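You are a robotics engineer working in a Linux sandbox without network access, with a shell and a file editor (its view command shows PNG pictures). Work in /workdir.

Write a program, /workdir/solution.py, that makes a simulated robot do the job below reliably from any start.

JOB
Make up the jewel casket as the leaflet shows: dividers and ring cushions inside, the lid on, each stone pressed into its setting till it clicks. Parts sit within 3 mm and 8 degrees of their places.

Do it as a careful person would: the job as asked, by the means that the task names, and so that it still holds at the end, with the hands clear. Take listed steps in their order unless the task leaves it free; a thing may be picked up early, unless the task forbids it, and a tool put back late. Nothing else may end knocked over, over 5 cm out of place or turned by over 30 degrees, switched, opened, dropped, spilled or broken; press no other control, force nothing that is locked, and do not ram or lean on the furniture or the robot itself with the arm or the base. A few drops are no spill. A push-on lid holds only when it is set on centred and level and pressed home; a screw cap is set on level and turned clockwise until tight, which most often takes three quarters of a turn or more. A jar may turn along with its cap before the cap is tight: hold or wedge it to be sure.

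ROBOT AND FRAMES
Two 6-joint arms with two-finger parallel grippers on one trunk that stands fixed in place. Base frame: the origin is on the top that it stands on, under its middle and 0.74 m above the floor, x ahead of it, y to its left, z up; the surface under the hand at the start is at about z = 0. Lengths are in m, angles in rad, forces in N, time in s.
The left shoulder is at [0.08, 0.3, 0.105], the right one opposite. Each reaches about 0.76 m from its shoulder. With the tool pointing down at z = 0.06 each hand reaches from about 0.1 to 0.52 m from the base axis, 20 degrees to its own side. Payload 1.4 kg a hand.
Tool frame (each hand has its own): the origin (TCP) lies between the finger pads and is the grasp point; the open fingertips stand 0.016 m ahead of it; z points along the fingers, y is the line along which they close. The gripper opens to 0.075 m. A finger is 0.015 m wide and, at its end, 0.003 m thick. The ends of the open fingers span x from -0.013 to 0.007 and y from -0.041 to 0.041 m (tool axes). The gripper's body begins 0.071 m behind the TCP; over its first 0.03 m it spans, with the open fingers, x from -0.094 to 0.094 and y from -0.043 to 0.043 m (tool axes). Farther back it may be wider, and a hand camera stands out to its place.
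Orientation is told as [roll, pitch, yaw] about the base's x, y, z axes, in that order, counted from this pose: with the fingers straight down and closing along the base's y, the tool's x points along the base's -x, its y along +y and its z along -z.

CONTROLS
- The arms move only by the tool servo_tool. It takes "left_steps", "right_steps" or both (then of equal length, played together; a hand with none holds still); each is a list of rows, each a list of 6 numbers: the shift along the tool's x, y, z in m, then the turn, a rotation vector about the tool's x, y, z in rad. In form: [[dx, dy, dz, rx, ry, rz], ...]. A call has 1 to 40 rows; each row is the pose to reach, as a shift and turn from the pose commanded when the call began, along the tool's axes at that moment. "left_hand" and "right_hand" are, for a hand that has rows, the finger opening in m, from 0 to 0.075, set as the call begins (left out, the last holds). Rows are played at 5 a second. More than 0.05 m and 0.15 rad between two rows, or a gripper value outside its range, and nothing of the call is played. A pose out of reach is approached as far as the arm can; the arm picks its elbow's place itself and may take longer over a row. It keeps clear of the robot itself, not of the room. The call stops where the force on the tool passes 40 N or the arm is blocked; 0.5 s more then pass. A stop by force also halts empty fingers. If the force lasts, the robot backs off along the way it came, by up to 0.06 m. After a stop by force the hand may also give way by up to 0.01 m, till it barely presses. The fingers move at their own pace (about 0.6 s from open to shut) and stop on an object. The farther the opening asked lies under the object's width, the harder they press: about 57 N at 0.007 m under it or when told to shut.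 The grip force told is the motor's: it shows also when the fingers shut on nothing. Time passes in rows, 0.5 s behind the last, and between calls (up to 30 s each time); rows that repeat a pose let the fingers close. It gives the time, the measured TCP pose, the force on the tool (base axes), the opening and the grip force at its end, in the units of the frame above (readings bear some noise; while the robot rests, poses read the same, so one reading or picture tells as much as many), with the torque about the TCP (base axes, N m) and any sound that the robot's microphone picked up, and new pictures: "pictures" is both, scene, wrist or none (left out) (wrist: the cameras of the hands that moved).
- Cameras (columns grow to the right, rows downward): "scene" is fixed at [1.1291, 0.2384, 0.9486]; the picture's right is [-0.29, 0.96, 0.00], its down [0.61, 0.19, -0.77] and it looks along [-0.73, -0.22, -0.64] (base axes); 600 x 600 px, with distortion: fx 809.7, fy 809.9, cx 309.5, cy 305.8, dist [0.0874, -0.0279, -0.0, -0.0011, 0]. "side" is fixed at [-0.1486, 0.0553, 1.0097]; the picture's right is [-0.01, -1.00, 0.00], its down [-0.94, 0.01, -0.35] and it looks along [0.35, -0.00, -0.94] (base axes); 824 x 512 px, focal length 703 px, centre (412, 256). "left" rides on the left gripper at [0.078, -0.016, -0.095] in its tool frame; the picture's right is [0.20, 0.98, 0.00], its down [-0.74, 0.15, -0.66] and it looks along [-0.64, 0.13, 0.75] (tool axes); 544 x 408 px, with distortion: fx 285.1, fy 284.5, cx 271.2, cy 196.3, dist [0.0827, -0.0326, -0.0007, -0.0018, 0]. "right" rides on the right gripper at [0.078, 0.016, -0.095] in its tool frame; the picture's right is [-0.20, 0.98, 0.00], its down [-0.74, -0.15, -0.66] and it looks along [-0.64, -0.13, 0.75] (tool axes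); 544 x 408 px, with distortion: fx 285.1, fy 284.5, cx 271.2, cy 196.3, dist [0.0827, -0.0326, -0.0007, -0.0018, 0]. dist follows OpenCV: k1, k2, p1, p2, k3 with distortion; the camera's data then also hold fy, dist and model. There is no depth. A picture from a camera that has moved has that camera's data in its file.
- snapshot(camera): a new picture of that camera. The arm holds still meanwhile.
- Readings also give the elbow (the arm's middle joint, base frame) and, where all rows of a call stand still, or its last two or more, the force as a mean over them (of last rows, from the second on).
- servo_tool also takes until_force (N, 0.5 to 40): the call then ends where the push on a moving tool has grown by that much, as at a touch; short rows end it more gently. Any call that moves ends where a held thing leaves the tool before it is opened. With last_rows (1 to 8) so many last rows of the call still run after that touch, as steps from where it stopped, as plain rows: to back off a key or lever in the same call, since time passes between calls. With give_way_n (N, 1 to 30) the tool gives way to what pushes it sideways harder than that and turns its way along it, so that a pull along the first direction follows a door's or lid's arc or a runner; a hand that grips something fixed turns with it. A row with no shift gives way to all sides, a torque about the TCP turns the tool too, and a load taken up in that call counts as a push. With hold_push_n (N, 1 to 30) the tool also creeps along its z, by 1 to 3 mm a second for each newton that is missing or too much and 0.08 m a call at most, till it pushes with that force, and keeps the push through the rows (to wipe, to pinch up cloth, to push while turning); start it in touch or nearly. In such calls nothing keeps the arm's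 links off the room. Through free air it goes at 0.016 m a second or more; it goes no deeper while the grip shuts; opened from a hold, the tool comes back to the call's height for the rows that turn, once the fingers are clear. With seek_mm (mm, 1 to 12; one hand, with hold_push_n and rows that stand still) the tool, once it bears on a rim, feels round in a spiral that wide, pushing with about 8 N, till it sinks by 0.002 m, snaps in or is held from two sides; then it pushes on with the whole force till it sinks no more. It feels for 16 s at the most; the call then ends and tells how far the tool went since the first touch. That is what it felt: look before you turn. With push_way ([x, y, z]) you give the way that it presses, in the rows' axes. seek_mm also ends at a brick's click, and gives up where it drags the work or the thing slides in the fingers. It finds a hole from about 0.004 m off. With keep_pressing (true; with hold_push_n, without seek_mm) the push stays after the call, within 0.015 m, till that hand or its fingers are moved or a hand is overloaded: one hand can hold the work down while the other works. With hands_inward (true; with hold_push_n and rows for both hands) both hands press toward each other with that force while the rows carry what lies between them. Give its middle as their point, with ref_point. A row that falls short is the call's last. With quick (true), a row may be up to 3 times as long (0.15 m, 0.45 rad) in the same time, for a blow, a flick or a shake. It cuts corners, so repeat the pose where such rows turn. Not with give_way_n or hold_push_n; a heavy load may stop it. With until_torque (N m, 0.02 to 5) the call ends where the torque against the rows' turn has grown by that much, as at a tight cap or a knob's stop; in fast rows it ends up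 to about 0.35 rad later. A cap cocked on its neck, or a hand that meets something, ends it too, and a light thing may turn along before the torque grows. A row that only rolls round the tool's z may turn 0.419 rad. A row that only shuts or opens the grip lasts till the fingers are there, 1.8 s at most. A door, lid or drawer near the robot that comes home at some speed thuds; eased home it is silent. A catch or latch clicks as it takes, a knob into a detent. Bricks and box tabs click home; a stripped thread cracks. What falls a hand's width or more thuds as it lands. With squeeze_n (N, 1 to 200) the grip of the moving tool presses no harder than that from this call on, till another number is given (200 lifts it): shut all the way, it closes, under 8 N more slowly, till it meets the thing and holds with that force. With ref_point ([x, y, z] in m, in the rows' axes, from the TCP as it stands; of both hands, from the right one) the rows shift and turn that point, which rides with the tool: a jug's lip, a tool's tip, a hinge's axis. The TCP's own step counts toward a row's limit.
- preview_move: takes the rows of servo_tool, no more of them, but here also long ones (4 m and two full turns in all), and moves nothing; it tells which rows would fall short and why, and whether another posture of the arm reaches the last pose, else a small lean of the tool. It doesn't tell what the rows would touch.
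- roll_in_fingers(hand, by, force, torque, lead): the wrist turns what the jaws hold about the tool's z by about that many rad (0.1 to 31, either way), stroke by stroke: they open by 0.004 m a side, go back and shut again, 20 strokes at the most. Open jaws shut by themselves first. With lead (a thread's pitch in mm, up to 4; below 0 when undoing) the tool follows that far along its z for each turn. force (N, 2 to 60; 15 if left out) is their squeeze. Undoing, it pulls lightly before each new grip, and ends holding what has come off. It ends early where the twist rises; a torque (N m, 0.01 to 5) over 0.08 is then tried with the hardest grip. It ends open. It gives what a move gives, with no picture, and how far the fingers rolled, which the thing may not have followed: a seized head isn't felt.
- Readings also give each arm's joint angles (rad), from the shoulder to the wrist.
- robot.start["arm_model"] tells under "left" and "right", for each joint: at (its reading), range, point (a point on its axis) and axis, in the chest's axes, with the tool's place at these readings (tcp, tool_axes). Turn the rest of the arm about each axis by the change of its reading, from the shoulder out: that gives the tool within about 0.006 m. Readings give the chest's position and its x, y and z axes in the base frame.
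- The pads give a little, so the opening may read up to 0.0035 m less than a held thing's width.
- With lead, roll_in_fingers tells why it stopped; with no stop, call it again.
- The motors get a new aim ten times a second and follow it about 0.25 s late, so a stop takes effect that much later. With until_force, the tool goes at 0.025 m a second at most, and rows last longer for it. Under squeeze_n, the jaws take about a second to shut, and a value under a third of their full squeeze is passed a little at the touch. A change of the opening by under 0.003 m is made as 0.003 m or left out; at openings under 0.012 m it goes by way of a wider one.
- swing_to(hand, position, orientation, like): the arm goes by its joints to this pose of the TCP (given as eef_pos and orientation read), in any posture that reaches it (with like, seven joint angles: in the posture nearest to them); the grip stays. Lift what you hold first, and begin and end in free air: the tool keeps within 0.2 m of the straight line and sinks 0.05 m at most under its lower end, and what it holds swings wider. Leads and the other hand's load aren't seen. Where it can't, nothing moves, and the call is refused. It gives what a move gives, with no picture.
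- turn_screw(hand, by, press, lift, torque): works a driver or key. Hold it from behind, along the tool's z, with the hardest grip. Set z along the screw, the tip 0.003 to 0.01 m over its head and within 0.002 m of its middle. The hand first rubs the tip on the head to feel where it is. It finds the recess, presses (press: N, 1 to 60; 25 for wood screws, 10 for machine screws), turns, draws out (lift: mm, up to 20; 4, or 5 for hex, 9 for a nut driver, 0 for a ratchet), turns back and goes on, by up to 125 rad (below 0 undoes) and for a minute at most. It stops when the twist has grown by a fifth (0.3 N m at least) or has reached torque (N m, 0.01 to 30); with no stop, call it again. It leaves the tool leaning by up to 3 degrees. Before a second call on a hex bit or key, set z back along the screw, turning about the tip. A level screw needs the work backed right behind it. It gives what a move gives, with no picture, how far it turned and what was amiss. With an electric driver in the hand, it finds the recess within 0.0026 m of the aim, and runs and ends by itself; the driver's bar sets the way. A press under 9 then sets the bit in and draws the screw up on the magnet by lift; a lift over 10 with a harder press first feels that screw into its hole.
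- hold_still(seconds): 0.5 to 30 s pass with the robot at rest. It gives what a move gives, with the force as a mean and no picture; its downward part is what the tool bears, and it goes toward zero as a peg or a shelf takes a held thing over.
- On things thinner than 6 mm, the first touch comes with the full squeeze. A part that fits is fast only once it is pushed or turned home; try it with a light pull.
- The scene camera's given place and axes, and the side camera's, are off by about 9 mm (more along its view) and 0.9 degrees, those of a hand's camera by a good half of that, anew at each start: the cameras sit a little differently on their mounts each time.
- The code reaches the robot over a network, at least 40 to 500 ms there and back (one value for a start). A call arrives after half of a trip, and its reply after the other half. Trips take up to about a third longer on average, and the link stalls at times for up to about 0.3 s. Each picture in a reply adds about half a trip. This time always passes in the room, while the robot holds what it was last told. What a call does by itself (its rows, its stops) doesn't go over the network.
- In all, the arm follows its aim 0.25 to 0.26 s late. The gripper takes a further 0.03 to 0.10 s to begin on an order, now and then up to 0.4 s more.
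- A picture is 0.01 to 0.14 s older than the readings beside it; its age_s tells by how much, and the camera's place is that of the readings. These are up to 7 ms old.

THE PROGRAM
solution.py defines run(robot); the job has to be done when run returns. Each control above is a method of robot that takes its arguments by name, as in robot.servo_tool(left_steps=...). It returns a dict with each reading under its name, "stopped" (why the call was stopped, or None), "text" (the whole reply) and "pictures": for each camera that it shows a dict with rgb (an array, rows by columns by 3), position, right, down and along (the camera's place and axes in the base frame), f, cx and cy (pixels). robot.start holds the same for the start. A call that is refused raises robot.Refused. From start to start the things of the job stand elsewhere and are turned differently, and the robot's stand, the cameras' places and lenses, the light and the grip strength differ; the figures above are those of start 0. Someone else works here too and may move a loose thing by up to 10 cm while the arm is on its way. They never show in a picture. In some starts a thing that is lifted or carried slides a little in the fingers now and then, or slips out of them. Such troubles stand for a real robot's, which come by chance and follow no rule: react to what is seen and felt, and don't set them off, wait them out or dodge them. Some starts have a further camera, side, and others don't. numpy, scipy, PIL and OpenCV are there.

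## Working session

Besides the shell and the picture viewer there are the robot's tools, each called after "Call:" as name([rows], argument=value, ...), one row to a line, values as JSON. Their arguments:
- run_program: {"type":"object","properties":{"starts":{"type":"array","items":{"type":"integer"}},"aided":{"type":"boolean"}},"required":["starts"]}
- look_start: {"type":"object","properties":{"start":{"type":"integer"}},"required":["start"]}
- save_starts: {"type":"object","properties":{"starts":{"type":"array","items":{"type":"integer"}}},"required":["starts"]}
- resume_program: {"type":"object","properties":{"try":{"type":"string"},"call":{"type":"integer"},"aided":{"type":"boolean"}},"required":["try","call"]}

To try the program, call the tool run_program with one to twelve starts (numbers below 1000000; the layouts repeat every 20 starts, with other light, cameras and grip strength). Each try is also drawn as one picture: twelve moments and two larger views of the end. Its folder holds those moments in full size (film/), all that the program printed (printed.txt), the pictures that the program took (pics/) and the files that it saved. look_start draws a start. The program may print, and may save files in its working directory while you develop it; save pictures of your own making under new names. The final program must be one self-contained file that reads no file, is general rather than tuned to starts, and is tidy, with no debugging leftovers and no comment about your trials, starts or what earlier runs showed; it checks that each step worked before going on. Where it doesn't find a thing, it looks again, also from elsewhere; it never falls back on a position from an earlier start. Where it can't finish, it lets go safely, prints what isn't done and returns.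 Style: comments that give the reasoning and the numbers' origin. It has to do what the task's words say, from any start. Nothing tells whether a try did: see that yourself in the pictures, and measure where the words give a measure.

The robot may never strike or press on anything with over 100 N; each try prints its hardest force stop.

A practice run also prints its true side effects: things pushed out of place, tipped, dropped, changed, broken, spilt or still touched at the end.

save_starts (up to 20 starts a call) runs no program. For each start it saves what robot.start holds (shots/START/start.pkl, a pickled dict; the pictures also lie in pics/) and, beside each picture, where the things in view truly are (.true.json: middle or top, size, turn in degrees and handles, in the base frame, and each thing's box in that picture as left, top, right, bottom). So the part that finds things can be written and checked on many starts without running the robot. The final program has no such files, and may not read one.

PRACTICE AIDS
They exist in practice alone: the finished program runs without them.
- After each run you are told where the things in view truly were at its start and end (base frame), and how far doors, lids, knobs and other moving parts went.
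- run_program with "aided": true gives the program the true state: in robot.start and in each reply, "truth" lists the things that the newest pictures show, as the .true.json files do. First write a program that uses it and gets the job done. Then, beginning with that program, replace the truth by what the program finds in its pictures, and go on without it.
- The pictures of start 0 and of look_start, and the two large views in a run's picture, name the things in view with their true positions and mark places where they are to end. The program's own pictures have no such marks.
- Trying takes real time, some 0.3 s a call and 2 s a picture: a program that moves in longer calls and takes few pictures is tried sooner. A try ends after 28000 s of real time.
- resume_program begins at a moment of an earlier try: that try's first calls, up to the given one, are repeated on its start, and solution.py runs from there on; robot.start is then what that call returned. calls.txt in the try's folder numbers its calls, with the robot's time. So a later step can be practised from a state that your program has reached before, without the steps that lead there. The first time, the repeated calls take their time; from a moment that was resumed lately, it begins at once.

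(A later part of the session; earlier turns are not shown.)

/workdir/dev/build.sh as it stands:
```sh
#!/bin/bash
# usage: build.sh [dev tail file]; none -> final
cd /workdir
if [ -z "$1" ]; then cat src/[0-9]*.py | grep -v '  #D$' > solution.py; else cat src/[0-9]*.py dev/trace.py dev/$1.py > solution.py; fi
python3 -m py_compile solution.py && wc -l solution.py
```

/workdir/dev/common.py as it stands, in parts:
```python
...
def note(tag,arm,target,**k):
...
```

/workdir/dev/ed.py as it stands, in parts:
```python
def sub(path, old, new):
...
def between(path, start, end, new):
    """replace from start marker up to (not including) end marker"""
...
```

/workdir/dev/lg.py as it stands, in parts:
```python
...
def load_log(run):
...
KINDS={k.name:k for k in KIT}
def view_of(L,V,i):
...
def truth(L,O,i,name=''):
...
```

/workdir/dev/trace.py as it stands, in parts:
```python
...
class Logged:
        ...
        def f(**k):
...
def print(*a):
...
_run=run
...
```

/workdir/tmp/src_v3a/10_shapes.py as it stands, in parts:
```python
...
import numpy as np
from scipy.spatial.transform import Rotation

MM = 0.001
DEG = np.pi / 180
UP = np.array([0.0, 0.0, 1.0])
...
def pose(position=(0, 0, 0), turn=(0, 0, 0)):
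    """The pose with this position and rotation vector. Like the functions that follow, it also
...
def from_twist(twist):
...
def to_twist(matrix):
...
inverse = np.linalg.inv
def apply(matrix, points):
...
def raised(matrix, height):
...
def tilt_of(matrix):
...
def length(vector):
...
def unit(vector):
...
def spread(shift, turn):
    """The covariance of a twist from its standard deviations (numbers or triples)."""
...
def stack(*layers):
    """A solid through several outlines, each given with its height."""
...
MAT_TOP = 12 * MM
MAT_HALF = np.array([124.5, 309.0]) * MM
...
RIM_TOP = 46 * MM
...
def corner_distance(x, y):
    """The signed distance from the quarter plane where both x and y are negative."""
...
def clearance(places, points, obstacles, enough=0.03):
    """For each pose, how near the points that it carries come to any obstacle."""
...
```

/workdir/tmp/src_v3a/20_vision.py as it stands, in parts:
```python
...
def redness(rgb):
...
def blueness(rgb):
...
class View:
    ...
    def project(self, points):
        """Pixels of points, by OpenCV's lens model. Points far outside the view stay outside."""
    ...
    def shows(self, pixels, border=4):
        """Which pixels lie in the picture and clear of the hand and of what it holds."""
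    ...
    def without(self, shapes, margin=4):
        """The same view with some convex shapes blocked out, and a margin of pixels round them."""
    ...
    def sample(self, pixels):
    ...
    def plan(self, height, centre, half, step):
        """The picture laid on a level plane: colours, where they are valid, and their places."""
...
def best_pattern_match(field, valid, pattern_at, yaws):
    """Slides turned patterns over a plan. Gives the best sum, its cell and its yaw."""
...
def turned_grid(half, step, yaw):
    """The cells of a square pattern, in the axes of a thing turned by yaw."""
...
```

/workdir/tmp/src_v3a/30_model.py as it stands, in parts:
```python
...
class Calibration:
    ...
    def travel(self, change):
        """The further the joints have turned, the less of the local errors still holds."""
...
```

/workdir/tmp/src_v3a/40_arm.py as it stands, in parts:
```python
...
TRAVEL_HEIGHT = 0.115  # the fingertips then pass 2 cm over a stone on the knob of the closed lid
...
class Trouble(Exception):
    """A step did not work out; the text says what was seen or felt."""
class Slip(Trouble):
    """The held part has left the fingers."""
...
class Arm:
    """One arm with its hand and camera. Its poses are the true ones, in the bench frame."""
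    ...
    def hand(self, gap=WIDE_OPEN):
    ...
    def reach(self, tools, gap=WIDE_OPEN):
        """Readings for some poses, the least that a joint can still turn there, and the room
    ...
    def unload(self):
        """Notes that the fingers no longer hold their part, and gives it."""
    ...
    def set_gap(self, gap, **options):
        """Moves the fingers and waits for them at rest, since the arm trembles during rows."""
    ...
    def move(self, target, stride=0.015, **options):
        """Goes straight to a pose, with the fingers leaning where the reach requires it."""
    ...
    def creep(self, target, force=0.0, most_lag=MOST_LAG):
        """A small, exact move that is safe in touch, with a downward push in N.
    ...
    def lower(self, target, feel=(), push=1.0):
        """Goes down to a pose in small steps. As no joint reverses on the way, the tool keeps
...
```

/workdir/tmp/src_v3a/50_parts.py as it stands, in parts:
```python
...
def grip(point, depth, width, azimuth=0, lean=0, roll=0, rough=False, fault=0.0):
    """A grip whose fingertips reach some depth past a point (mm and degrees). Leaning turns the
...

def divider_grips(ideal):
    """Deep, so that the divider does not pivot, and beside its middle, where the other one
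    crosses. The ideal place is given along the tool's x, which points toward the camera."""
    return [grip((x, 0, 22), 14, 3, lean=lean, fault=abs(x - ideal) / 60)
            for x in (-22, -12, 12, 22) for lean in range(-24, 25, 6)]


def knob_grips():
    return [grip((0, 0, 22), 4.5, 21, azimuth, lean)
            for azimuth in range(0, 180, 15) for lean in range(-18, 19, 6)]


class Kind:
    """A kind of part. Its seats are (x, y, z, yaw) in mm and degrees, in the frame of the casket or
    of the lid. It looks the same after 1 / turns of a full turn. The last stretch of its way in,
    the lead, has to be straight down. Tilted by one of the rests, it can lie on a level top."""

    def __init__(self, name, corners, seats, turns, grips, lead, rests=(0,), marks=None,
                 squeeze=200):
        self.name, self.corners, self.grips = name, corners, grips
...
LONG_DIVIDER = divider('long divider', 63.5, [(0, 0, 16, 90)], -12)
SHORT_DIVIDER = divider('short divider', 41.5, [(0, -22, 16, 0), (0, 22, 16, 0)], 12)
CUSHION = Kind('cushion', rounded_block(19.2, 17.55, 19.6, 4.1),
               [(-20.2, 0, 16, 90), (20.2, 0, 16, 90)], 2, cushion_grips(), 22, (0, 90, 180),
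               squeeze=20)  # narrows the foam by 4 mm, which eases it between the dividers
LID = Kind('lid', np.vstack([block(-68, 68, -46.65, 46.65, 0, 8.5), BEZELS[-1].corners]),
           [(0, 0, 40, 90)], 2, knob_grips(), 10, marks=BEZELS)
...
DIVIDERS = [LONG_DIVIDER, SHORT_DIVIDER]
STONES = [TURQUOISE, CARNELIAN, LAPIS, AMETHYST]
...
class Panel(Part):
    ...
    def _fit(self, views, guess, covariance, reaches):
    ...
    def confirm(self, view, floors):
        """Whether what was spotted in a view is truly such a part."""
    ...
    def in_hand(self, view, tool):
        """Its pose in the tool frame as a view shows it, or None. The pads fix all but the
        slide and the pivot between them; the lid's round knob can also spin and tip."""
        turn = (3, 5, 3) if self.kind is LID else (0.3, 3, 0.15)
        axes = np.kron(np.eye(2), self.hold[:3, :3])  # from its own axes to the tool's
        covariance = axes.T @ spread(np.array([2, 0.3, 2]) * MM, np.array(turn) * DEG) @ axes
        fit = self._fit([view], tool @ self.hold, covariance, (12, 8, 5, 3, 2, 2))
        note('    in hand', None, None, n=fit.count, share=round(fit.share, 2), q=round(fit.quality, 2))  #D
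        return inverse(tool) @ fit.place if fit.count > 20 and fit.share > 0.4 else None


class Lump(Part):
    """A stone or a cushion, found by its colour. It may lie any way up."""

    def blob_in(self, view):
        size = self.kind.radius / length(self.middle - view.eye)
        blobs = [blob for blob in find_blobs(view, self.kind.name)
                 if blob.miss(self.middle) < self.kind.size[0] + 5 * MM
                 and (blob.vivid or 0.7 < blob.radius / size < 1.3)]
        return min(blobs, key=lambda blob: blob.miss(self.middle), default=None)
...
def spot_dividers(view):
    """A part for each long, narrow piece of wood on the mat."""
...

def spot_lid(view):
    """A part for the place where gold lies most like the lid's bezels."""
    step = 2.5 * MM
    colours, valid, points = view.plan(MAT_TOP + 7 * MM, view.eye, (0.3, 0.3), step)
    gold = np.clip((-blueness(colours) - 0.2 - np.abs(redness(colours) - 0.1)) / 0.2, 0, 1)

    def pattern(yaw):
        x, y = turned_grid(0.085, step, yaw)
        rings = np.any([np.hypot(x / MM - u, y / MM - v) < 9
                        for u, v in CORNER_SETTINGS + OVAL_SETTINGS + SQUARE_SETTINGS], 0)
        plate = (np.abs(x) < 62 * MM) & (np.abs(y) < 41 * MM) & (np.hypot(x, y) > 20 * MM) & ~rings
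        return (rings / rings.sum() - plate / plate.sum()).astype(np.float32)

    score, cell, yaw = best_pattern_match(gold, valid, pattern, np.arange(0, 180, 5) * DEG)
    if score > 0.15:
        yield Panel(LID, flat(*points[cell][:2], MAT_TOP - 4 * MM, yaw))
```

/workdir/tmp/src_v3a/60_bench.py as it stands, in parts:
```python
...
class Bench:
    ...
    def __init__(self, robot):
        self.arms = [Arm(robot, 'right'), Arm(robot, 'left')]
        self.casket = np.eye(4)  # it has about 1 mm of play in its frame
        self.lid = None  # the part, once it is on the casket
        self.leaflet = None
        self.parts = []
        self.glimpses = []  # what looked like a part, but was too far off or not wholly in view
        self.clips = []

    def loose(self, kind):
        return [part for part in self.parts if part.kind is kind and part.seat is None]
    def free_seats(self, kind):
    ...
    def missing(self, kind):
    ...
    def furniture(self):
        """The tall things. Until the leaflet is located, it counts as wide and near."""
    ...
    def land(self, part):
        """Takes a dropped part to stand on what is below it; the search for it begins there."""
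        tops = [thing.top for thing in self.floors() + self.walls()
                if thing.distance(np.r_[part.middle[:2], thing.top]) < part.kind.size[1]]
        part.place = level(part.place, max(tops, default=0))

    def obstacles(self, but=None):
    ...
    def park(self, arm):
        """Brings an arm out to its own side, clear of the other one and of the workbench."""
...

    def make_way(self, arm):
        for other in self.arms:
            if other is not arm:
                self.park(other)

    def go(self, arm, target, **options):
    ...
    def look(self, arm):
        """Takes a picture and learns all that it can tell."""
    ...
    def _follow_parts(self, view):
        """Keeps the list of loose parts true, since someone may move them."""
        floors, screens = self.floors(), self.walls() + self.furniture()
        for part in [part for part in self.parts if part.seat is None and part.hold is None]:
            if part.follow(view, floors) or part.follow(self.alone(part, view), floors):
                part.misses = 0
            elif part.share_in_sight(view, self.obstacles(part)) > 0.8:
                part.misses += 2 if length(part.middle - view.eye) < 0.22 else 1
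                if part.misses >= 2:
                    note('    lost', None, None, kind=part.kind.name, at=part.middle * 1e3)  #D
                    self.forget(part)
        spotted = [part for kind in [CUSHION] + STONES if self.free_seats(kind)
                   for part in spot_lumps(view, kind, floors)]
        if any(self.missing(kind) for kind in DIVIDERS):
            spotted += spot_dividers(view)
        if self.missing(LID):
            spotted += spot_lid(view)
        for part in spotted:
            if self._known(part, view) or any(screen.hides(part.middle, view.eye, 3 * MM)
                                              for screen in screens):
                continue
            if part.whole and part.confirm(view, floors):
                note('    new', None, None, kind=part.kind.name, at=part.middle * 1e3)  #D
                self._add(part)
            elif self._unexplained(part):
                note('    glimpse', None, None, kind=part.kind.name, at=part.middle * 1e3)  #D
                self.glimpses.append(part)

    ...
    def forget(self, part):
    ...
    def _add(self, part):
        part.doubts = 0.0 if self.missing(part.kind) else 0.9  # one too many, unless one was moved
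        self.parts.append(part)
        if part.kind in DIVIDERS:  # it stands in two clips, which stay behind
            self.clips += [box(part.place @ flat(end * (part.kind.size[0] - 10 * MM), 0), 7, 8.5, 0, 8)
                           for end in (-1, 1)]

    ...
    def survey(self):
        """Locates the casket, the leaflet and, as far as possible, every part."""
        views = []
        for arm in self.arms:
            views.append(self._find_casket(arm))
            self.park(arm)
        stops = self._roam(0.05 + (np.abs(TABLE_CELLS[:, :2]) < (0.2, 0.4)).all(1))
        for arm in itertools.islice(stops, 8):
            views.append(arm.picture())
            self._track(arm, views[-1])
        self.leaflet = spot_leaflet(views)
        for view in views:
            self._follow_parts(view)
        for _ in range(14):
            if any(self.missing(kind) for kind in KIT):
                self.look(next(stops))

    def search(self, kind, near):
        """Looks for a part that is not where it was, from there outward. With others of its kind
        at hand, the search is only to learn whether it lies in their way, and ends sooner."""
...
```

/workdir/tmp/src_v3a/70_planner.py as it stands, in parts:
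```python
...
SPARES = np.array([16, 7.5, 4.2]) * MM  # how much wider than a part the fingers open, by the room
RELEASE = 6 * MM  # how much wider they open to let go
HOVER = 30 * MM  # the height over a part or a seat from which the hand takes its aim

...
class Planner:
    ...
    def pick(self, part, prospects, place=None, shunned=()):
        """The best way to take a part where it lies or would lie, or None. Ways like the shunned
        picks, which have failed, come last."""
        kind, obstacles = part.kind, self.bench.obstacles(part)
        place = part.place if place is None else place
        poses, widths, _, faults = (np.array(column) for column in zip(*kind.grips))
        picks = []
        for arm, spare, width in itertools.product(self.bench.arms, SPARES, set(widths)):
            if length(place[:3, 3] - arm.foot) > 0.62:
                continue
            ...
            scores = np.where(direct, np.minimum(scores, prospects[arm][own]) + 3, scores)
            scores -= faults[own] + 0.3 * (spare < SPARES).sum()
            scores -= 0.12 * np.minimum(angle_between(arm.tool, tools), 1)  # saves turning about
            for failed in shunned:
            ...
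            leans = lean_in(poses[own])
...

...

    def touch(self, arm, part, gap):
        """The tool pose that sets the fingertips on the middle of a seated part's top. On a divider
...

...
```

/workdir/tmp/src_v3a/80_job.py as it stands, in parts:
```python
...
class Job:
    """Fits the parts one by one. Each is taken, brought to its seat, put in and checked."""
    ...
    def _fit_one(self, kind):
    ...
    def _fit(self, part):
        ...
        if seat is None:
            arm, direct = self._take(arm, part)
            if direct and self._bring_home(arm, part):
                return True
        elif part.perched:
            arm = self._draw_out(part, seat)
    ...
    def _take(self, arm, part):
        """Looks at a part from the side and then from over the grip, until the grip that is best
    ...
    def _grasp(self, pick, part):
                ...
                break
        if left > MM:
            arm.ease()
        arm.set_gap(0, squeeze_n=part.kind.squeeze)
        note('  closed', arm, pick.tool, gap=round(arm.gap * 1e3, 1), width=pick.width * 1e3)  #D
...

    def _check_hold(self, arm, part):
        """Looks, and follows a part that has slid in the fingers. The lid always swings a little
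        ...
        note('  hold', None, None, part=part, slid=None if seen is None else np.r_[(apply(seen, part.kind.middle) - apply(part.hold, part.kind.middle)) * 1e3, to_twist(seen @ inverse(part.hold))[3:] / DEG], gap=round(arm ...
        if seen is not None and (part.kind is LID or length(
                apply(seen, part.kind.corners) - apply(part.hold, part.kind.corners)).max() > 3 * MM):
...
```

```bash
cd /workdir && cat > tmp/e3.py <<'EOF'
import sys; sys.path.insert(0,'dev')
from ed import *
sub('10','from scipy.spatial.transform import Rotation','from scipy.spatial.distance import cdist\nfrom scipy.spatial.transform import Rotation')
between('50','def divider_grips(ideal):','def knob_grips','''def divider_grips(ideal):
    """Deep, so that the divider does not pivot, and beside its middle, where the other one
    crosses. The ideal place is given along the tool's x, which points toward the camera.
    One that has fallen over is taken by its edges, with the tips 1 mm over its lowest corner."""
    places = (-22, -12, 12, 22)
    return ([grip((x, 0, 22), 14, 3, lean=lean, fault=abs(x - ideal) / 60)
             for x in places for lean in range(-24, 25, 6)]
            + [grip((x, 0, 11), 11 * abs(np.sin(slope * DEG)) + 0.4, 22, lean, roll=face + slope,
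                    fault=abs(lean) / 60 + abs(slope) / 100 - abs(face + slope) / 30)
               for x in places for lean in (-30, -15, 0, 15, 30) for face in (-90, 90)
               for slope in range(-42, 43, 3)])


def by_edges(part):
    """Whether a part is a divider that is held with its edges on the pads."""
    return part.kind in DIVIDERS and abs(part.hold[1, 2]) > 0.5


''')
sub('50','''        turn = (3, 5, 3) if self.kind is LID else (0.3, 3, 0.15)''','''        turn = (3, 5, 3) if self.kind is LID else (10, 5, 1) if by_edges(self) else (0.3, 3, 0.15)''')
sub('50','''class Lump(Part):''','''class FallenDivider(Panel):
    """A divider that has left its clips. It may stand, lie or lean, on anything."""

    def _notch(self, view):
        """How much darker a view shows it where its notches should be than along the other edge.
        The long divider has two in its upper half, and a short one has one in its lower half."""
        face = np.sign((view.eye - self.middle) @ self.place[:, 1][:3]) * 1.5
        places, height = ((-22, 22), 16.5) if self.kind is LONG_DIVIDER else ((0,), 5.5)
        x, z = np.meshgrid(np.arange(-7, 7.1, 0.5), np.arange(-3, 3.1), indexing='ij')
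        darker = 0.0
        for along, (middle, sign) in itertools.product(places, ((height, 1), (22 - height, -1))):
            pixels = view.project(apply(self.place, np.stack(
                [along + x, np.full_like(x, face), middle + z], -1) * MM))
            if view.shows(pixels).all():
                reds = view.sample(pixels)[..., 0].mean(1)
                darker += sign * (1 - reds[8:-8].min() / np.median(reds))
        return darker * abs(unit(view.eye - self.middle) @ self.place[:3, 1])

    def locate(self, views, floors, neighbours=(), reaches=None):
        """Fits its pose from several rolls about its length. The notches tell which edge is up."""
        fits = [self._fit(views, self.place @ pose(self.kind.middle, (roll * DEG, 0, 0))
                          @ pose(-self.kind.middle), spread(8 * MM, np.array([20, 10, 10]) * DEG),
                          (14, 10, 7, 5, 3, 2, 2)) for roll in range(0, 180, 30)]
        fit = max(fits, key=lambda fit: fit.quality)
        note('    fallen', None, None, views=len(views), tilt=round(tilt_of(fit.place) / DEG), n=fit.count, share=round(fit.share, 2), q=[round(f.quality, 2) for f in fits])  #D
        if fit.count < 25 or fit.share < 0.45:
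            return False
        self.place = fit.place
        darker = sum(self._notch(view) for view in views)
        if darker < 0:
            self.place = self.place @ pose(2 * self.kind.middle, (np.pi, 0, 0))
        self.sure = abs(darker) > 0.15
        note('    notch', None, None, darker=round(darker, 2), part=self)  #D
        return True


class Lump(Part):''')
sub('50','''def spot_lid(view):''','''def spot_fallen_divider(view, kind):
    """A part for the place where the dividers' wood, which is redder than all other, lies most like
    a divider's face: on the mat or on the casket."""
    step, found = 2 * MM, []

    def pattern(yaw):
        x, y = np.abs(turned_grid(kind.size[0] + 16 * MM, step, yaw))
        face = (x < kind.size[0] - 2 * MM) & (y < 7 * MM)
        around = np.abs(corner_distance(x - kind.size[0], y - 11 * MM) - 8 * MM) < 4 * MM
        return (face / face.sum() - around / around.sum()).astype(np.float32)

    for height in (MAT_TOP + 4 * MM, 30 * MM, RIM_TOP):
        colours, valid, points = view.plan(height, (0, 0), MAT_HALF + 0.04, step)
        wood = (np.abs(redness(colours) - 0.45) < 0.15) & (blueness(colours) < -0.1)
        score, cell, yaw = best_pattern_match(wood, valid, pattern, np.arange(0, 180, 6) * DEG)
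        found.append((score, pose(points[cell], UP * yaw) @ pose(turn=(np.pi / 2, 0, 0))))
    score, place = max(found, key=lambda entry: entry[0])
    note('    spot', None, None, kind=kind.name, scores=[round(s, 2) for s, _ in found], at=place[:3, 3] * 1e3)  #D
    if score > 0.45:
        yield FallenDivider(kind, place @ pose(-kind.middle))


def spot_lid(view):''')
sub('60','''        self.clips = []
''','''        self.clips = []
        self.surveyed = False  # from then on, a divider that is missed has left its clips
''')
sub('60','''        if any(self.missing(kind) for kind in DIVIDERS):
            spotted += spot_dividers(view)
''','''        missed = [kind for kind in DIVIDERS if self.missing(kind)]
        if missed and self.surveyed:
            rest = view.without([part.corners for part in self.parts if part.kind in DIVIDERS], 1)
            spotted += [part for kind in missed for part in spot_fallen_divider(rest, kind)]
            spotted += [FallenDivider(part.kind, part.place, part.whole)
                        for part in spot_dividers(rest) if part.kind in missed]
        elif missed:
            spotted += spot_dividers(view)
''')
sub('60',"        if part.kind in DIVIDERS:  # it stands","        if part.kind in DIVIDERS and not self.surveyed:  # it stands")
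sub('60','''                self.look(next(stops))

    def search''','''                self.look(next(stops))
        self.surveyed = True

    def search''')
sub('60','''        """Takes a dropped part to stand on what is below it; the search for it begins there."""
''','''        """Takes a dropped part to stand on what is below it; the search for it begins there.
        A divider will have fallen over, and has to be spotted anew."""
        if part.kind in DIVIDERS:
            self.forget(part)
''')
sub('60','''    def make_way(self, arm):
        for other in self.arms:
            if other is not arm:
                self.park(other)
''','''    def partner(self, arm):
        return self.arms[1 - self.arms.index(arm)]

    def make_way(self, arm):
        self.park(self.partner(arm))
''')
# planner
sub('70','''            scores -= faults[own] + 0.3 * (spare < SPARES).sum()
''','''            if kind in DIVIDERS and np.isfinite(prospects[self.bench.partner(arm)]).any():
                scores += ~direct  # it can be passed on to an arm that reaches the seat
            scores -= faults[own] + 0.3 * (spare < SPARES).sum()
''')
sub('70','''    def touch(self, arm, part, gap):''','''    def meeting(self, giver, part):
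        """Where a divider that is held by its edges is passed on: the pose of the hand that has it,
        and the other hand's grip. The two stand at right angles, each leaning to its own side."""
        kind, taker = part.kind, self.bench.partner(giver)
        prospects = np.maximum(self.prospects(part)[taker], -2)
        own = apply(inverse(part.hold), giver.hand(giver.gap + 2 * RELEASE))
        grips, merits = [], []
        for turn, (way, prospect) in itertools.product(kind.turns, zip(kind.grips, prospects)):
            room = 0 if way.rough else cdist(own, apply(turn @ way.pose, taker.hand(HANDOVER_GAP))).min()
            if room > 10 * MM:
                grips.append(turn @ way.pose)
                merits.append(prospect - way.fault + min(room, 0.025) / 0.02)
        across = unit(taker.foot - giver.foot)
        between_arms = (taker.foot + giver.foot) / 2 + UP * (TRAVEL_HEIGHT + 0.01)
        places = np.array([pose(between_arms + (ahead, aside, 0), UP * yaw * DEG)
                           @ pose(turn=(tilt * DEG, 0, 0)) @ pose(-kind.middle)
                           for ahead in (0.16, 0.21) for aside in (-0.04, 0.04)
                           for yaw in range(0, 360, 15) for tilt in (-55, -45, -35, 35, 45, 55)])

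        def ease(arm, tools, side):
            scores = np.full(len(tools), -np.inf)
            index = np.flatnonzero((tools[:, :3, 2] @ across * side > 0.3) & (tools[:, 2, 2] < -0.35))
            if len(index):
                margins, room = np.minimum(*(arm.reach(tools[index] @ pose(-UP * back))[1:]
                                             for back in (0, HANDOVER_WAY)))
                room = np.minimum(room, clearance(tools[index], arm.hand(), self.bench.furniture()))
                scores[index] = np.where((margins > 0.06) & (room > 0.015),
                                         np.minimum(margins / 0.2, 1), -np.inf)
            return scores

        tools = places @ inverse(part.hold)
        scores = ease(giver, tools, 1)
        best = np.argsort(-scores)[:60]
        if not grips or not np.isfinite(scores[best[0]]):
            raise Trouble('the hands find no place to meet')
        takes = places[best, None] @ np.array(grips)
        scores = scores[best, None] + ease(taker, takes.reshape(-1, 4, 4), -1).reshape(len(best), -1)
        place, way = np.unravel_index((scores + merits).argmax(), scores.shape)
        if not np.isfinite(scores[place, way]):
            raise Trouble('the hands find no place to meet')
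        note('  meet', None, None, grips=len(grips), ease=round(scores[place, way], 2), merit=round(merits[way], 2))  #D
        return tools[best[place]], grips[way]

    def touch(self, arm, part, gap):''')
sub('70','''HOVER = 30''','''HANDOVER_GAP = 24 * MM  # the two arms' calibrations may differ by some millimetres
HANDOVER_WAY = 50 * MM  # how far the hands come and go along their fingers
HOVER = 30''')
# job
sub('80','''            arm, direct = self._take(arm, part)
''','''            arm, direct = self._take(arm, part)
            if by_edges(part):
                arm, direct = self._hand_over(arm, part), True
''')
between('80','''        if left > MM:
            arm.ease()
        arm.set_gap(0''','''    def _check_hold''','''        edgewise = arm.gap > 0.02 and part.kind in DIVIDERS and pick.width > 0.01
        if edgewise:  # the edge is only 3 mm high, so the fingertips go down till they touch
            left = arm.lower(raised(pick.tool, -1.5 * MM))
        if left > MM:
            arm.ease()
        self._close(arm, part, pick.tool, pick.width, 15 if edgewise else part.kind.squeeze)
        self.source = arm.tool
        self._check_hold(arm, part)  #D
        arm.move(raised(arm.tool, 20 * MM), stride=0.006)
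        return arm.gap < pick.width + 0.5 * MM

    @staticmethod
    def _close(arm, part, tool, width, squeeze):
        """Shuts the fingers on a part, for which they were meant to be at the given pose."""
        opening = arm.gap
        arm.set_gap(0, squeeze_n=squeeze)
        note('  closed', arm, tool, gap=round(arm.gap * 1e3, 1), width=width * 1e3)  #D
        if not 0.3 * width < arm.gap < width + 3 * MM:
            found = 'something wider' if arm.gap > width else 'nothing'
            arm.set_gap(opening, squeeze_n=200)
            raise Trouble(f'the fingers closed on {found}')
        # Closing centres the part between the pads; along them, it stays where it lay.
        offset = to_twist(inverse(arm.tool) @ tool) * (1, 0, 1, 0, 1, 0)
        arm.load, arm.load_gap = part, arm.gap
        part.hold = from_twist(offset) @ inverse(tool) @ part.place

    def _hand_over(self, giver, part):
        """Held by its edges, a divider cannot be stood up, since one finger would be under it. So
        the other hand takes it by its faces, in the air. Gives that arm."""
        bench, taker = self.bench, self.bench.partner(giver)
        self._check_hold(giver, part, True)
        tool, way = self.planner.meeting(giver, part)
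        bench.go(giver, tool)
        self._check_hold(giver, part, True)
        part.place = giver.tool @ part.hold
        goal, back = part.place @ way, pose(-UP * HANDOVER_WAY)
        note('  offer', giver, tool, part=part)  #D
        taker.travel(goal @ back, bench.furniture(), gap=HANDOVER_GAP)
        try:
            bench.look(taker)
            taker.move(goal @ pose(-UP * 6 * MM), stride=0.008)
            for _ in range(3):
                taker.creep(goal)
            self._close(taker, part, goal, 2 * part.kind.size[1], part.kind.squeeze)
        except Trouble:
            taker.move(taker.tool @ back, stride=0.01)
            raise
        giver.load = None
        giver.set_gap(giver.gap + 2 * RELEASE, squeeze_n=200)
        giver.move(giver.tool @ back, stride=0.01)
        bench.park(giver)
        self._check_hold(taker, part, True)
        return taker

''')
sub('80','def _check_hold(self, arm, part):','def _check_hold(self, arm, part, unsure=False):')
sub('80','if seen is not None and (part.kind is LID or length(','if seen is not None and (unsure or part.kind is LID or length(')
EOF
python3 tmp/e3.py && cat > dev/x12.py <<'EOF'
# dividers only; each is dropped once somewhere on its way
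def experiment(robot):
    global KIT
    KIT=list(DIVIDERS)+[CUSHION,LID]+STONES
    rng=np.random.default_rng(int(abs(robot.start['right_eef_pos'][0])*1e6))
    send=Arm.send; done=set(); S={'n':None}; J=[]
    init=Job.__init__
    def keep(s,r): init(s,r); J.append(s)
    Job.__init__=keep
    def make_up(s):
        s.bench.survey()
        for kind in DIVIDERS:
            while s.bench.free_seats(kind): s._fit_one(kind)
    Job.make_up=make_up
    def faulty(s,rows,gap=None,**o):
        p=s.load
        if p is not None:
            key=(p.kind.name,len(J[0].bench.free_seats(p.kind)))
            if key not in done:
                if S['n'] is None: S['n']=rng.choice([1,1,2,2,3])
                S['n']-=1
                if S['n']<0:
                    S['n']=None; done.add(key)
                    rows=np.array(rows)[:rng.integers(1,len(rows)+1)]
                    send(s,rows); s.load=None; send(s,np.zeros((1,6)),.02,squeeze_n=200); s.aim=s.angles; s.load=p
                    print('drop',p.kind.name,np.round(s.tool[:3,3]*1e3))
                    s.unload(); raise Slip('dropped (fitted)')
        return send(s,rows,gap,**o)
    Arm.send=faulty
    _run(robot)
EOF
bash dev/build.sh x12
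cat > tmp/t1.py <<'EOF'
import sys; sys.path.insert(0,'/workdir/dev')
from lg import *
import common,time
common.VERBOSE=1
L,V,O=load_log('053_start264')
print(truth(L,O,277,'short'))
for i in (234,240,246,277,285):
    v=view_of(L,V,i); t=time.time()
    rest=v.without([apply(p,KINDS[n].corners) for n,p,h,se in V[i]['parts'] if se is not None],1)
    for p in spot_fallen_divider(rest,SHORT_DIVIDER):
        print(i,p.confirm(v,[]),p.middle*1e3,tilt_of(p.place)/DEG,round(time.time()-t,2))
p.locate([view_of(L,V,i) for i in (277,285)],[]); print(p.middle*1e3,tilt_of(p.place)/DEG)
EOF
python3 tmp/t1.py | cut -c1-200
```

```text
2891 solution.py
[('short divider', [-1, 22, 27], 0.0, 0), ('short divider', [10, 174, 18], 0.0, 114)]
    spot {'kind': 'short divider', 'scores': [0.98, 0.78, 0.51], 'at': array([ 11.5, 173. ,  16. ])}
    fallen {'views': 1, 'tilt': 113, 'n': 61, 'share': 0.77, 'q': [np.float64(0.73), np.float64(0.71), np.float64(0.54), np.float64(0.59), np.float64(0.41), np.float64(0.72)]}
    notch {'darker': np.float64(0.11), 'part': <common.FallenDivider object at 0x7f9ad8d7c830>}
234 True [  9.631 175.192  18.19 ] 112.80394926695719 0.54
    spot {'kind': 'short divider', 'scores': [0.99, 0.99, 0.92], 'at': array([  7.5, 173. ,  16. ])}
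    fallen {'views': 1, 'tilt': 113, 'n': 45, 'share': 0.96, 'q': [np.float64(0.91), np.float64(0.91), np.float64(0.9), np.float64(0.73), np.float64(0.72), np.float64(0.91)]}
    notch {'darker': np.float64(0.46), 'part': <common.FallenDivider object at 0x7f9af1f68a50>}
240 True [  9.351 174.931  18.768] 113.36184336621501 0.58
    spot {'kind': 'short divider', 'scores': [0.95, 0.91, 0.63], 'at': array([ 11.5, 175. ,  16. ])}
    fallen {'views': 1, 'tilt': 67, 'n': 82, 'share': 0.91, 'q': [np.float64(0.84), np.float64(0.84), np.float64(0.14), np.float64(0.82), np.float64(0.83), np.float64(0.83)]}
    notch {'darker': np.float64(-0.38), 'part': <common.FallenDivider object at 0x7f9ad8f420d0>}
246 True [  9.644 174.166  18.287] 112.87937011359554 0.49
    spot {'kind': 'short divider', 'scores': [0.8, 0.87, 0.68], 'at': array([ 13.5, 159. ,  30. ])}
    fallen {'views': 1, 'tilt': 112, 'n': 75, 'share': 0.87, 'q': [np.float64(0.78), np.float64(0.6), np.float64(0.6), np.float64(0.6), np.float64(0.63), np.float64(0.14)]}
    notch {'darker': np.float64(0.33), 'part': <common.FallenDivider object at 0x7f9ad8f3ec40>}
277 True [ 10.128 174.085  18.276] 112.19165422737629 0.45
    spot {'kind': 'short divider', 'scores': [0.96, 0.92, 0.65], 'at': array([ 13.5, 179. ,  16. ])}
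    fallen {'views': 1, 'tilt': 113, 'n': 81, 'share': 0.91, 'q': [np.float64(0.83), np.float64(0.83), np.float64(0.72), np.float64(0.24), np.float64(0.32), np.float64(0.79)]}
    notch {'darker': np.float64(0.41), 'part': <common.FallenDivider object at 0x7f9ad6a78510>}
285 True [  8.885 174.128  18.437] 112.76267409136422 0.44
    fallen {'views': 2, 'tilt': 67, 'n': 153, 'share': 0.87, 'q': [np.float64(0.77), np.float64(0.77), np.float64(0.45), np.float64(0.47), np.float64(0.79), np.float64(0.77)]}
    notch {'darker': np.float64(-0.72), 'part': <common.FallenDivider object at 0x7f9ad6a78510>}
[  9.364 174.222  18.082] 112.5657133075607
```

```bash
cd /workdir && wc -l src/* && cat dev/build.sh && cat dev/x12.py
```

```text
   274 src/10_shapes.py
   296 src/20_vision.py
   150 src/25_blobs.py
   193 src/30_model.py
   376 src/40_arm.py
   437 src/50_parts.py
   354 src/60_bench.py
   267 src/70_planner.py
   467 src/80_job.py
  2814 total
#!/bin/bash
# usage: build.sh [dev tail file]; none -> final
cd /workdir
if [ -z "$1" ]; then cat src/[0-9]*.py | grep -v '  #D$' > solution.py; else cat src/[0-9]*.py dev/trace.py dev/$1.py > solution.py; fi
python3 -m py_compile solution.py && wc -l solution.py
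# dividers only; each is dropped once somewhere on its way
def experiment(robot):
    global KIT
    KIT=list(DIVIDERS)+[CUSHION,LID]+STONES
    rng=np.random.default_rng(int(abs(robot.start['right_eef_pos'][0])*1e6))
    send=Arm.send; done=set(); S={'n':None}; J=[]
    init=Job.__init__
    def keep(s,r): init(s,r); J.append(s)
    Job.__init__=keep
    def make_up(s):
        s.bench.survey()
        for kind in DIVIDERS:
            while s.bench.free_seats(kind): s._fit_one(kind)
    Job.make_up=make_up
    def faulty(s,rows,gap=None,**o):
        p=s.load
        if p is not None:
            key=(p.kind.name,len(J[0].bench.free_seats(p.kind)))
            if key not in done:
                if S['n'] is None: S['n']=rng.choice([1,1,2,2,3])
                S['n']-=1
                if S['n']<0:
                    S['n']=None; done.add(key)
                    rows=np.array(rows)[:rng.integers(1,len(rows)+1)]
                    send(s,rows); s.load=None; send(s,np.zeros((1,6)),.02,squeeze_n=200); s.aim=s.angles; s.load=p
                    print('drop',p.kind.name,np.round(s.tool[:3,3]*1e3))
                    s.unload(); raise Slip('dropped (fitted)')
        return send(s,rows,gap,**o)
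    Arm.send=faulty
    _run(robot)
```

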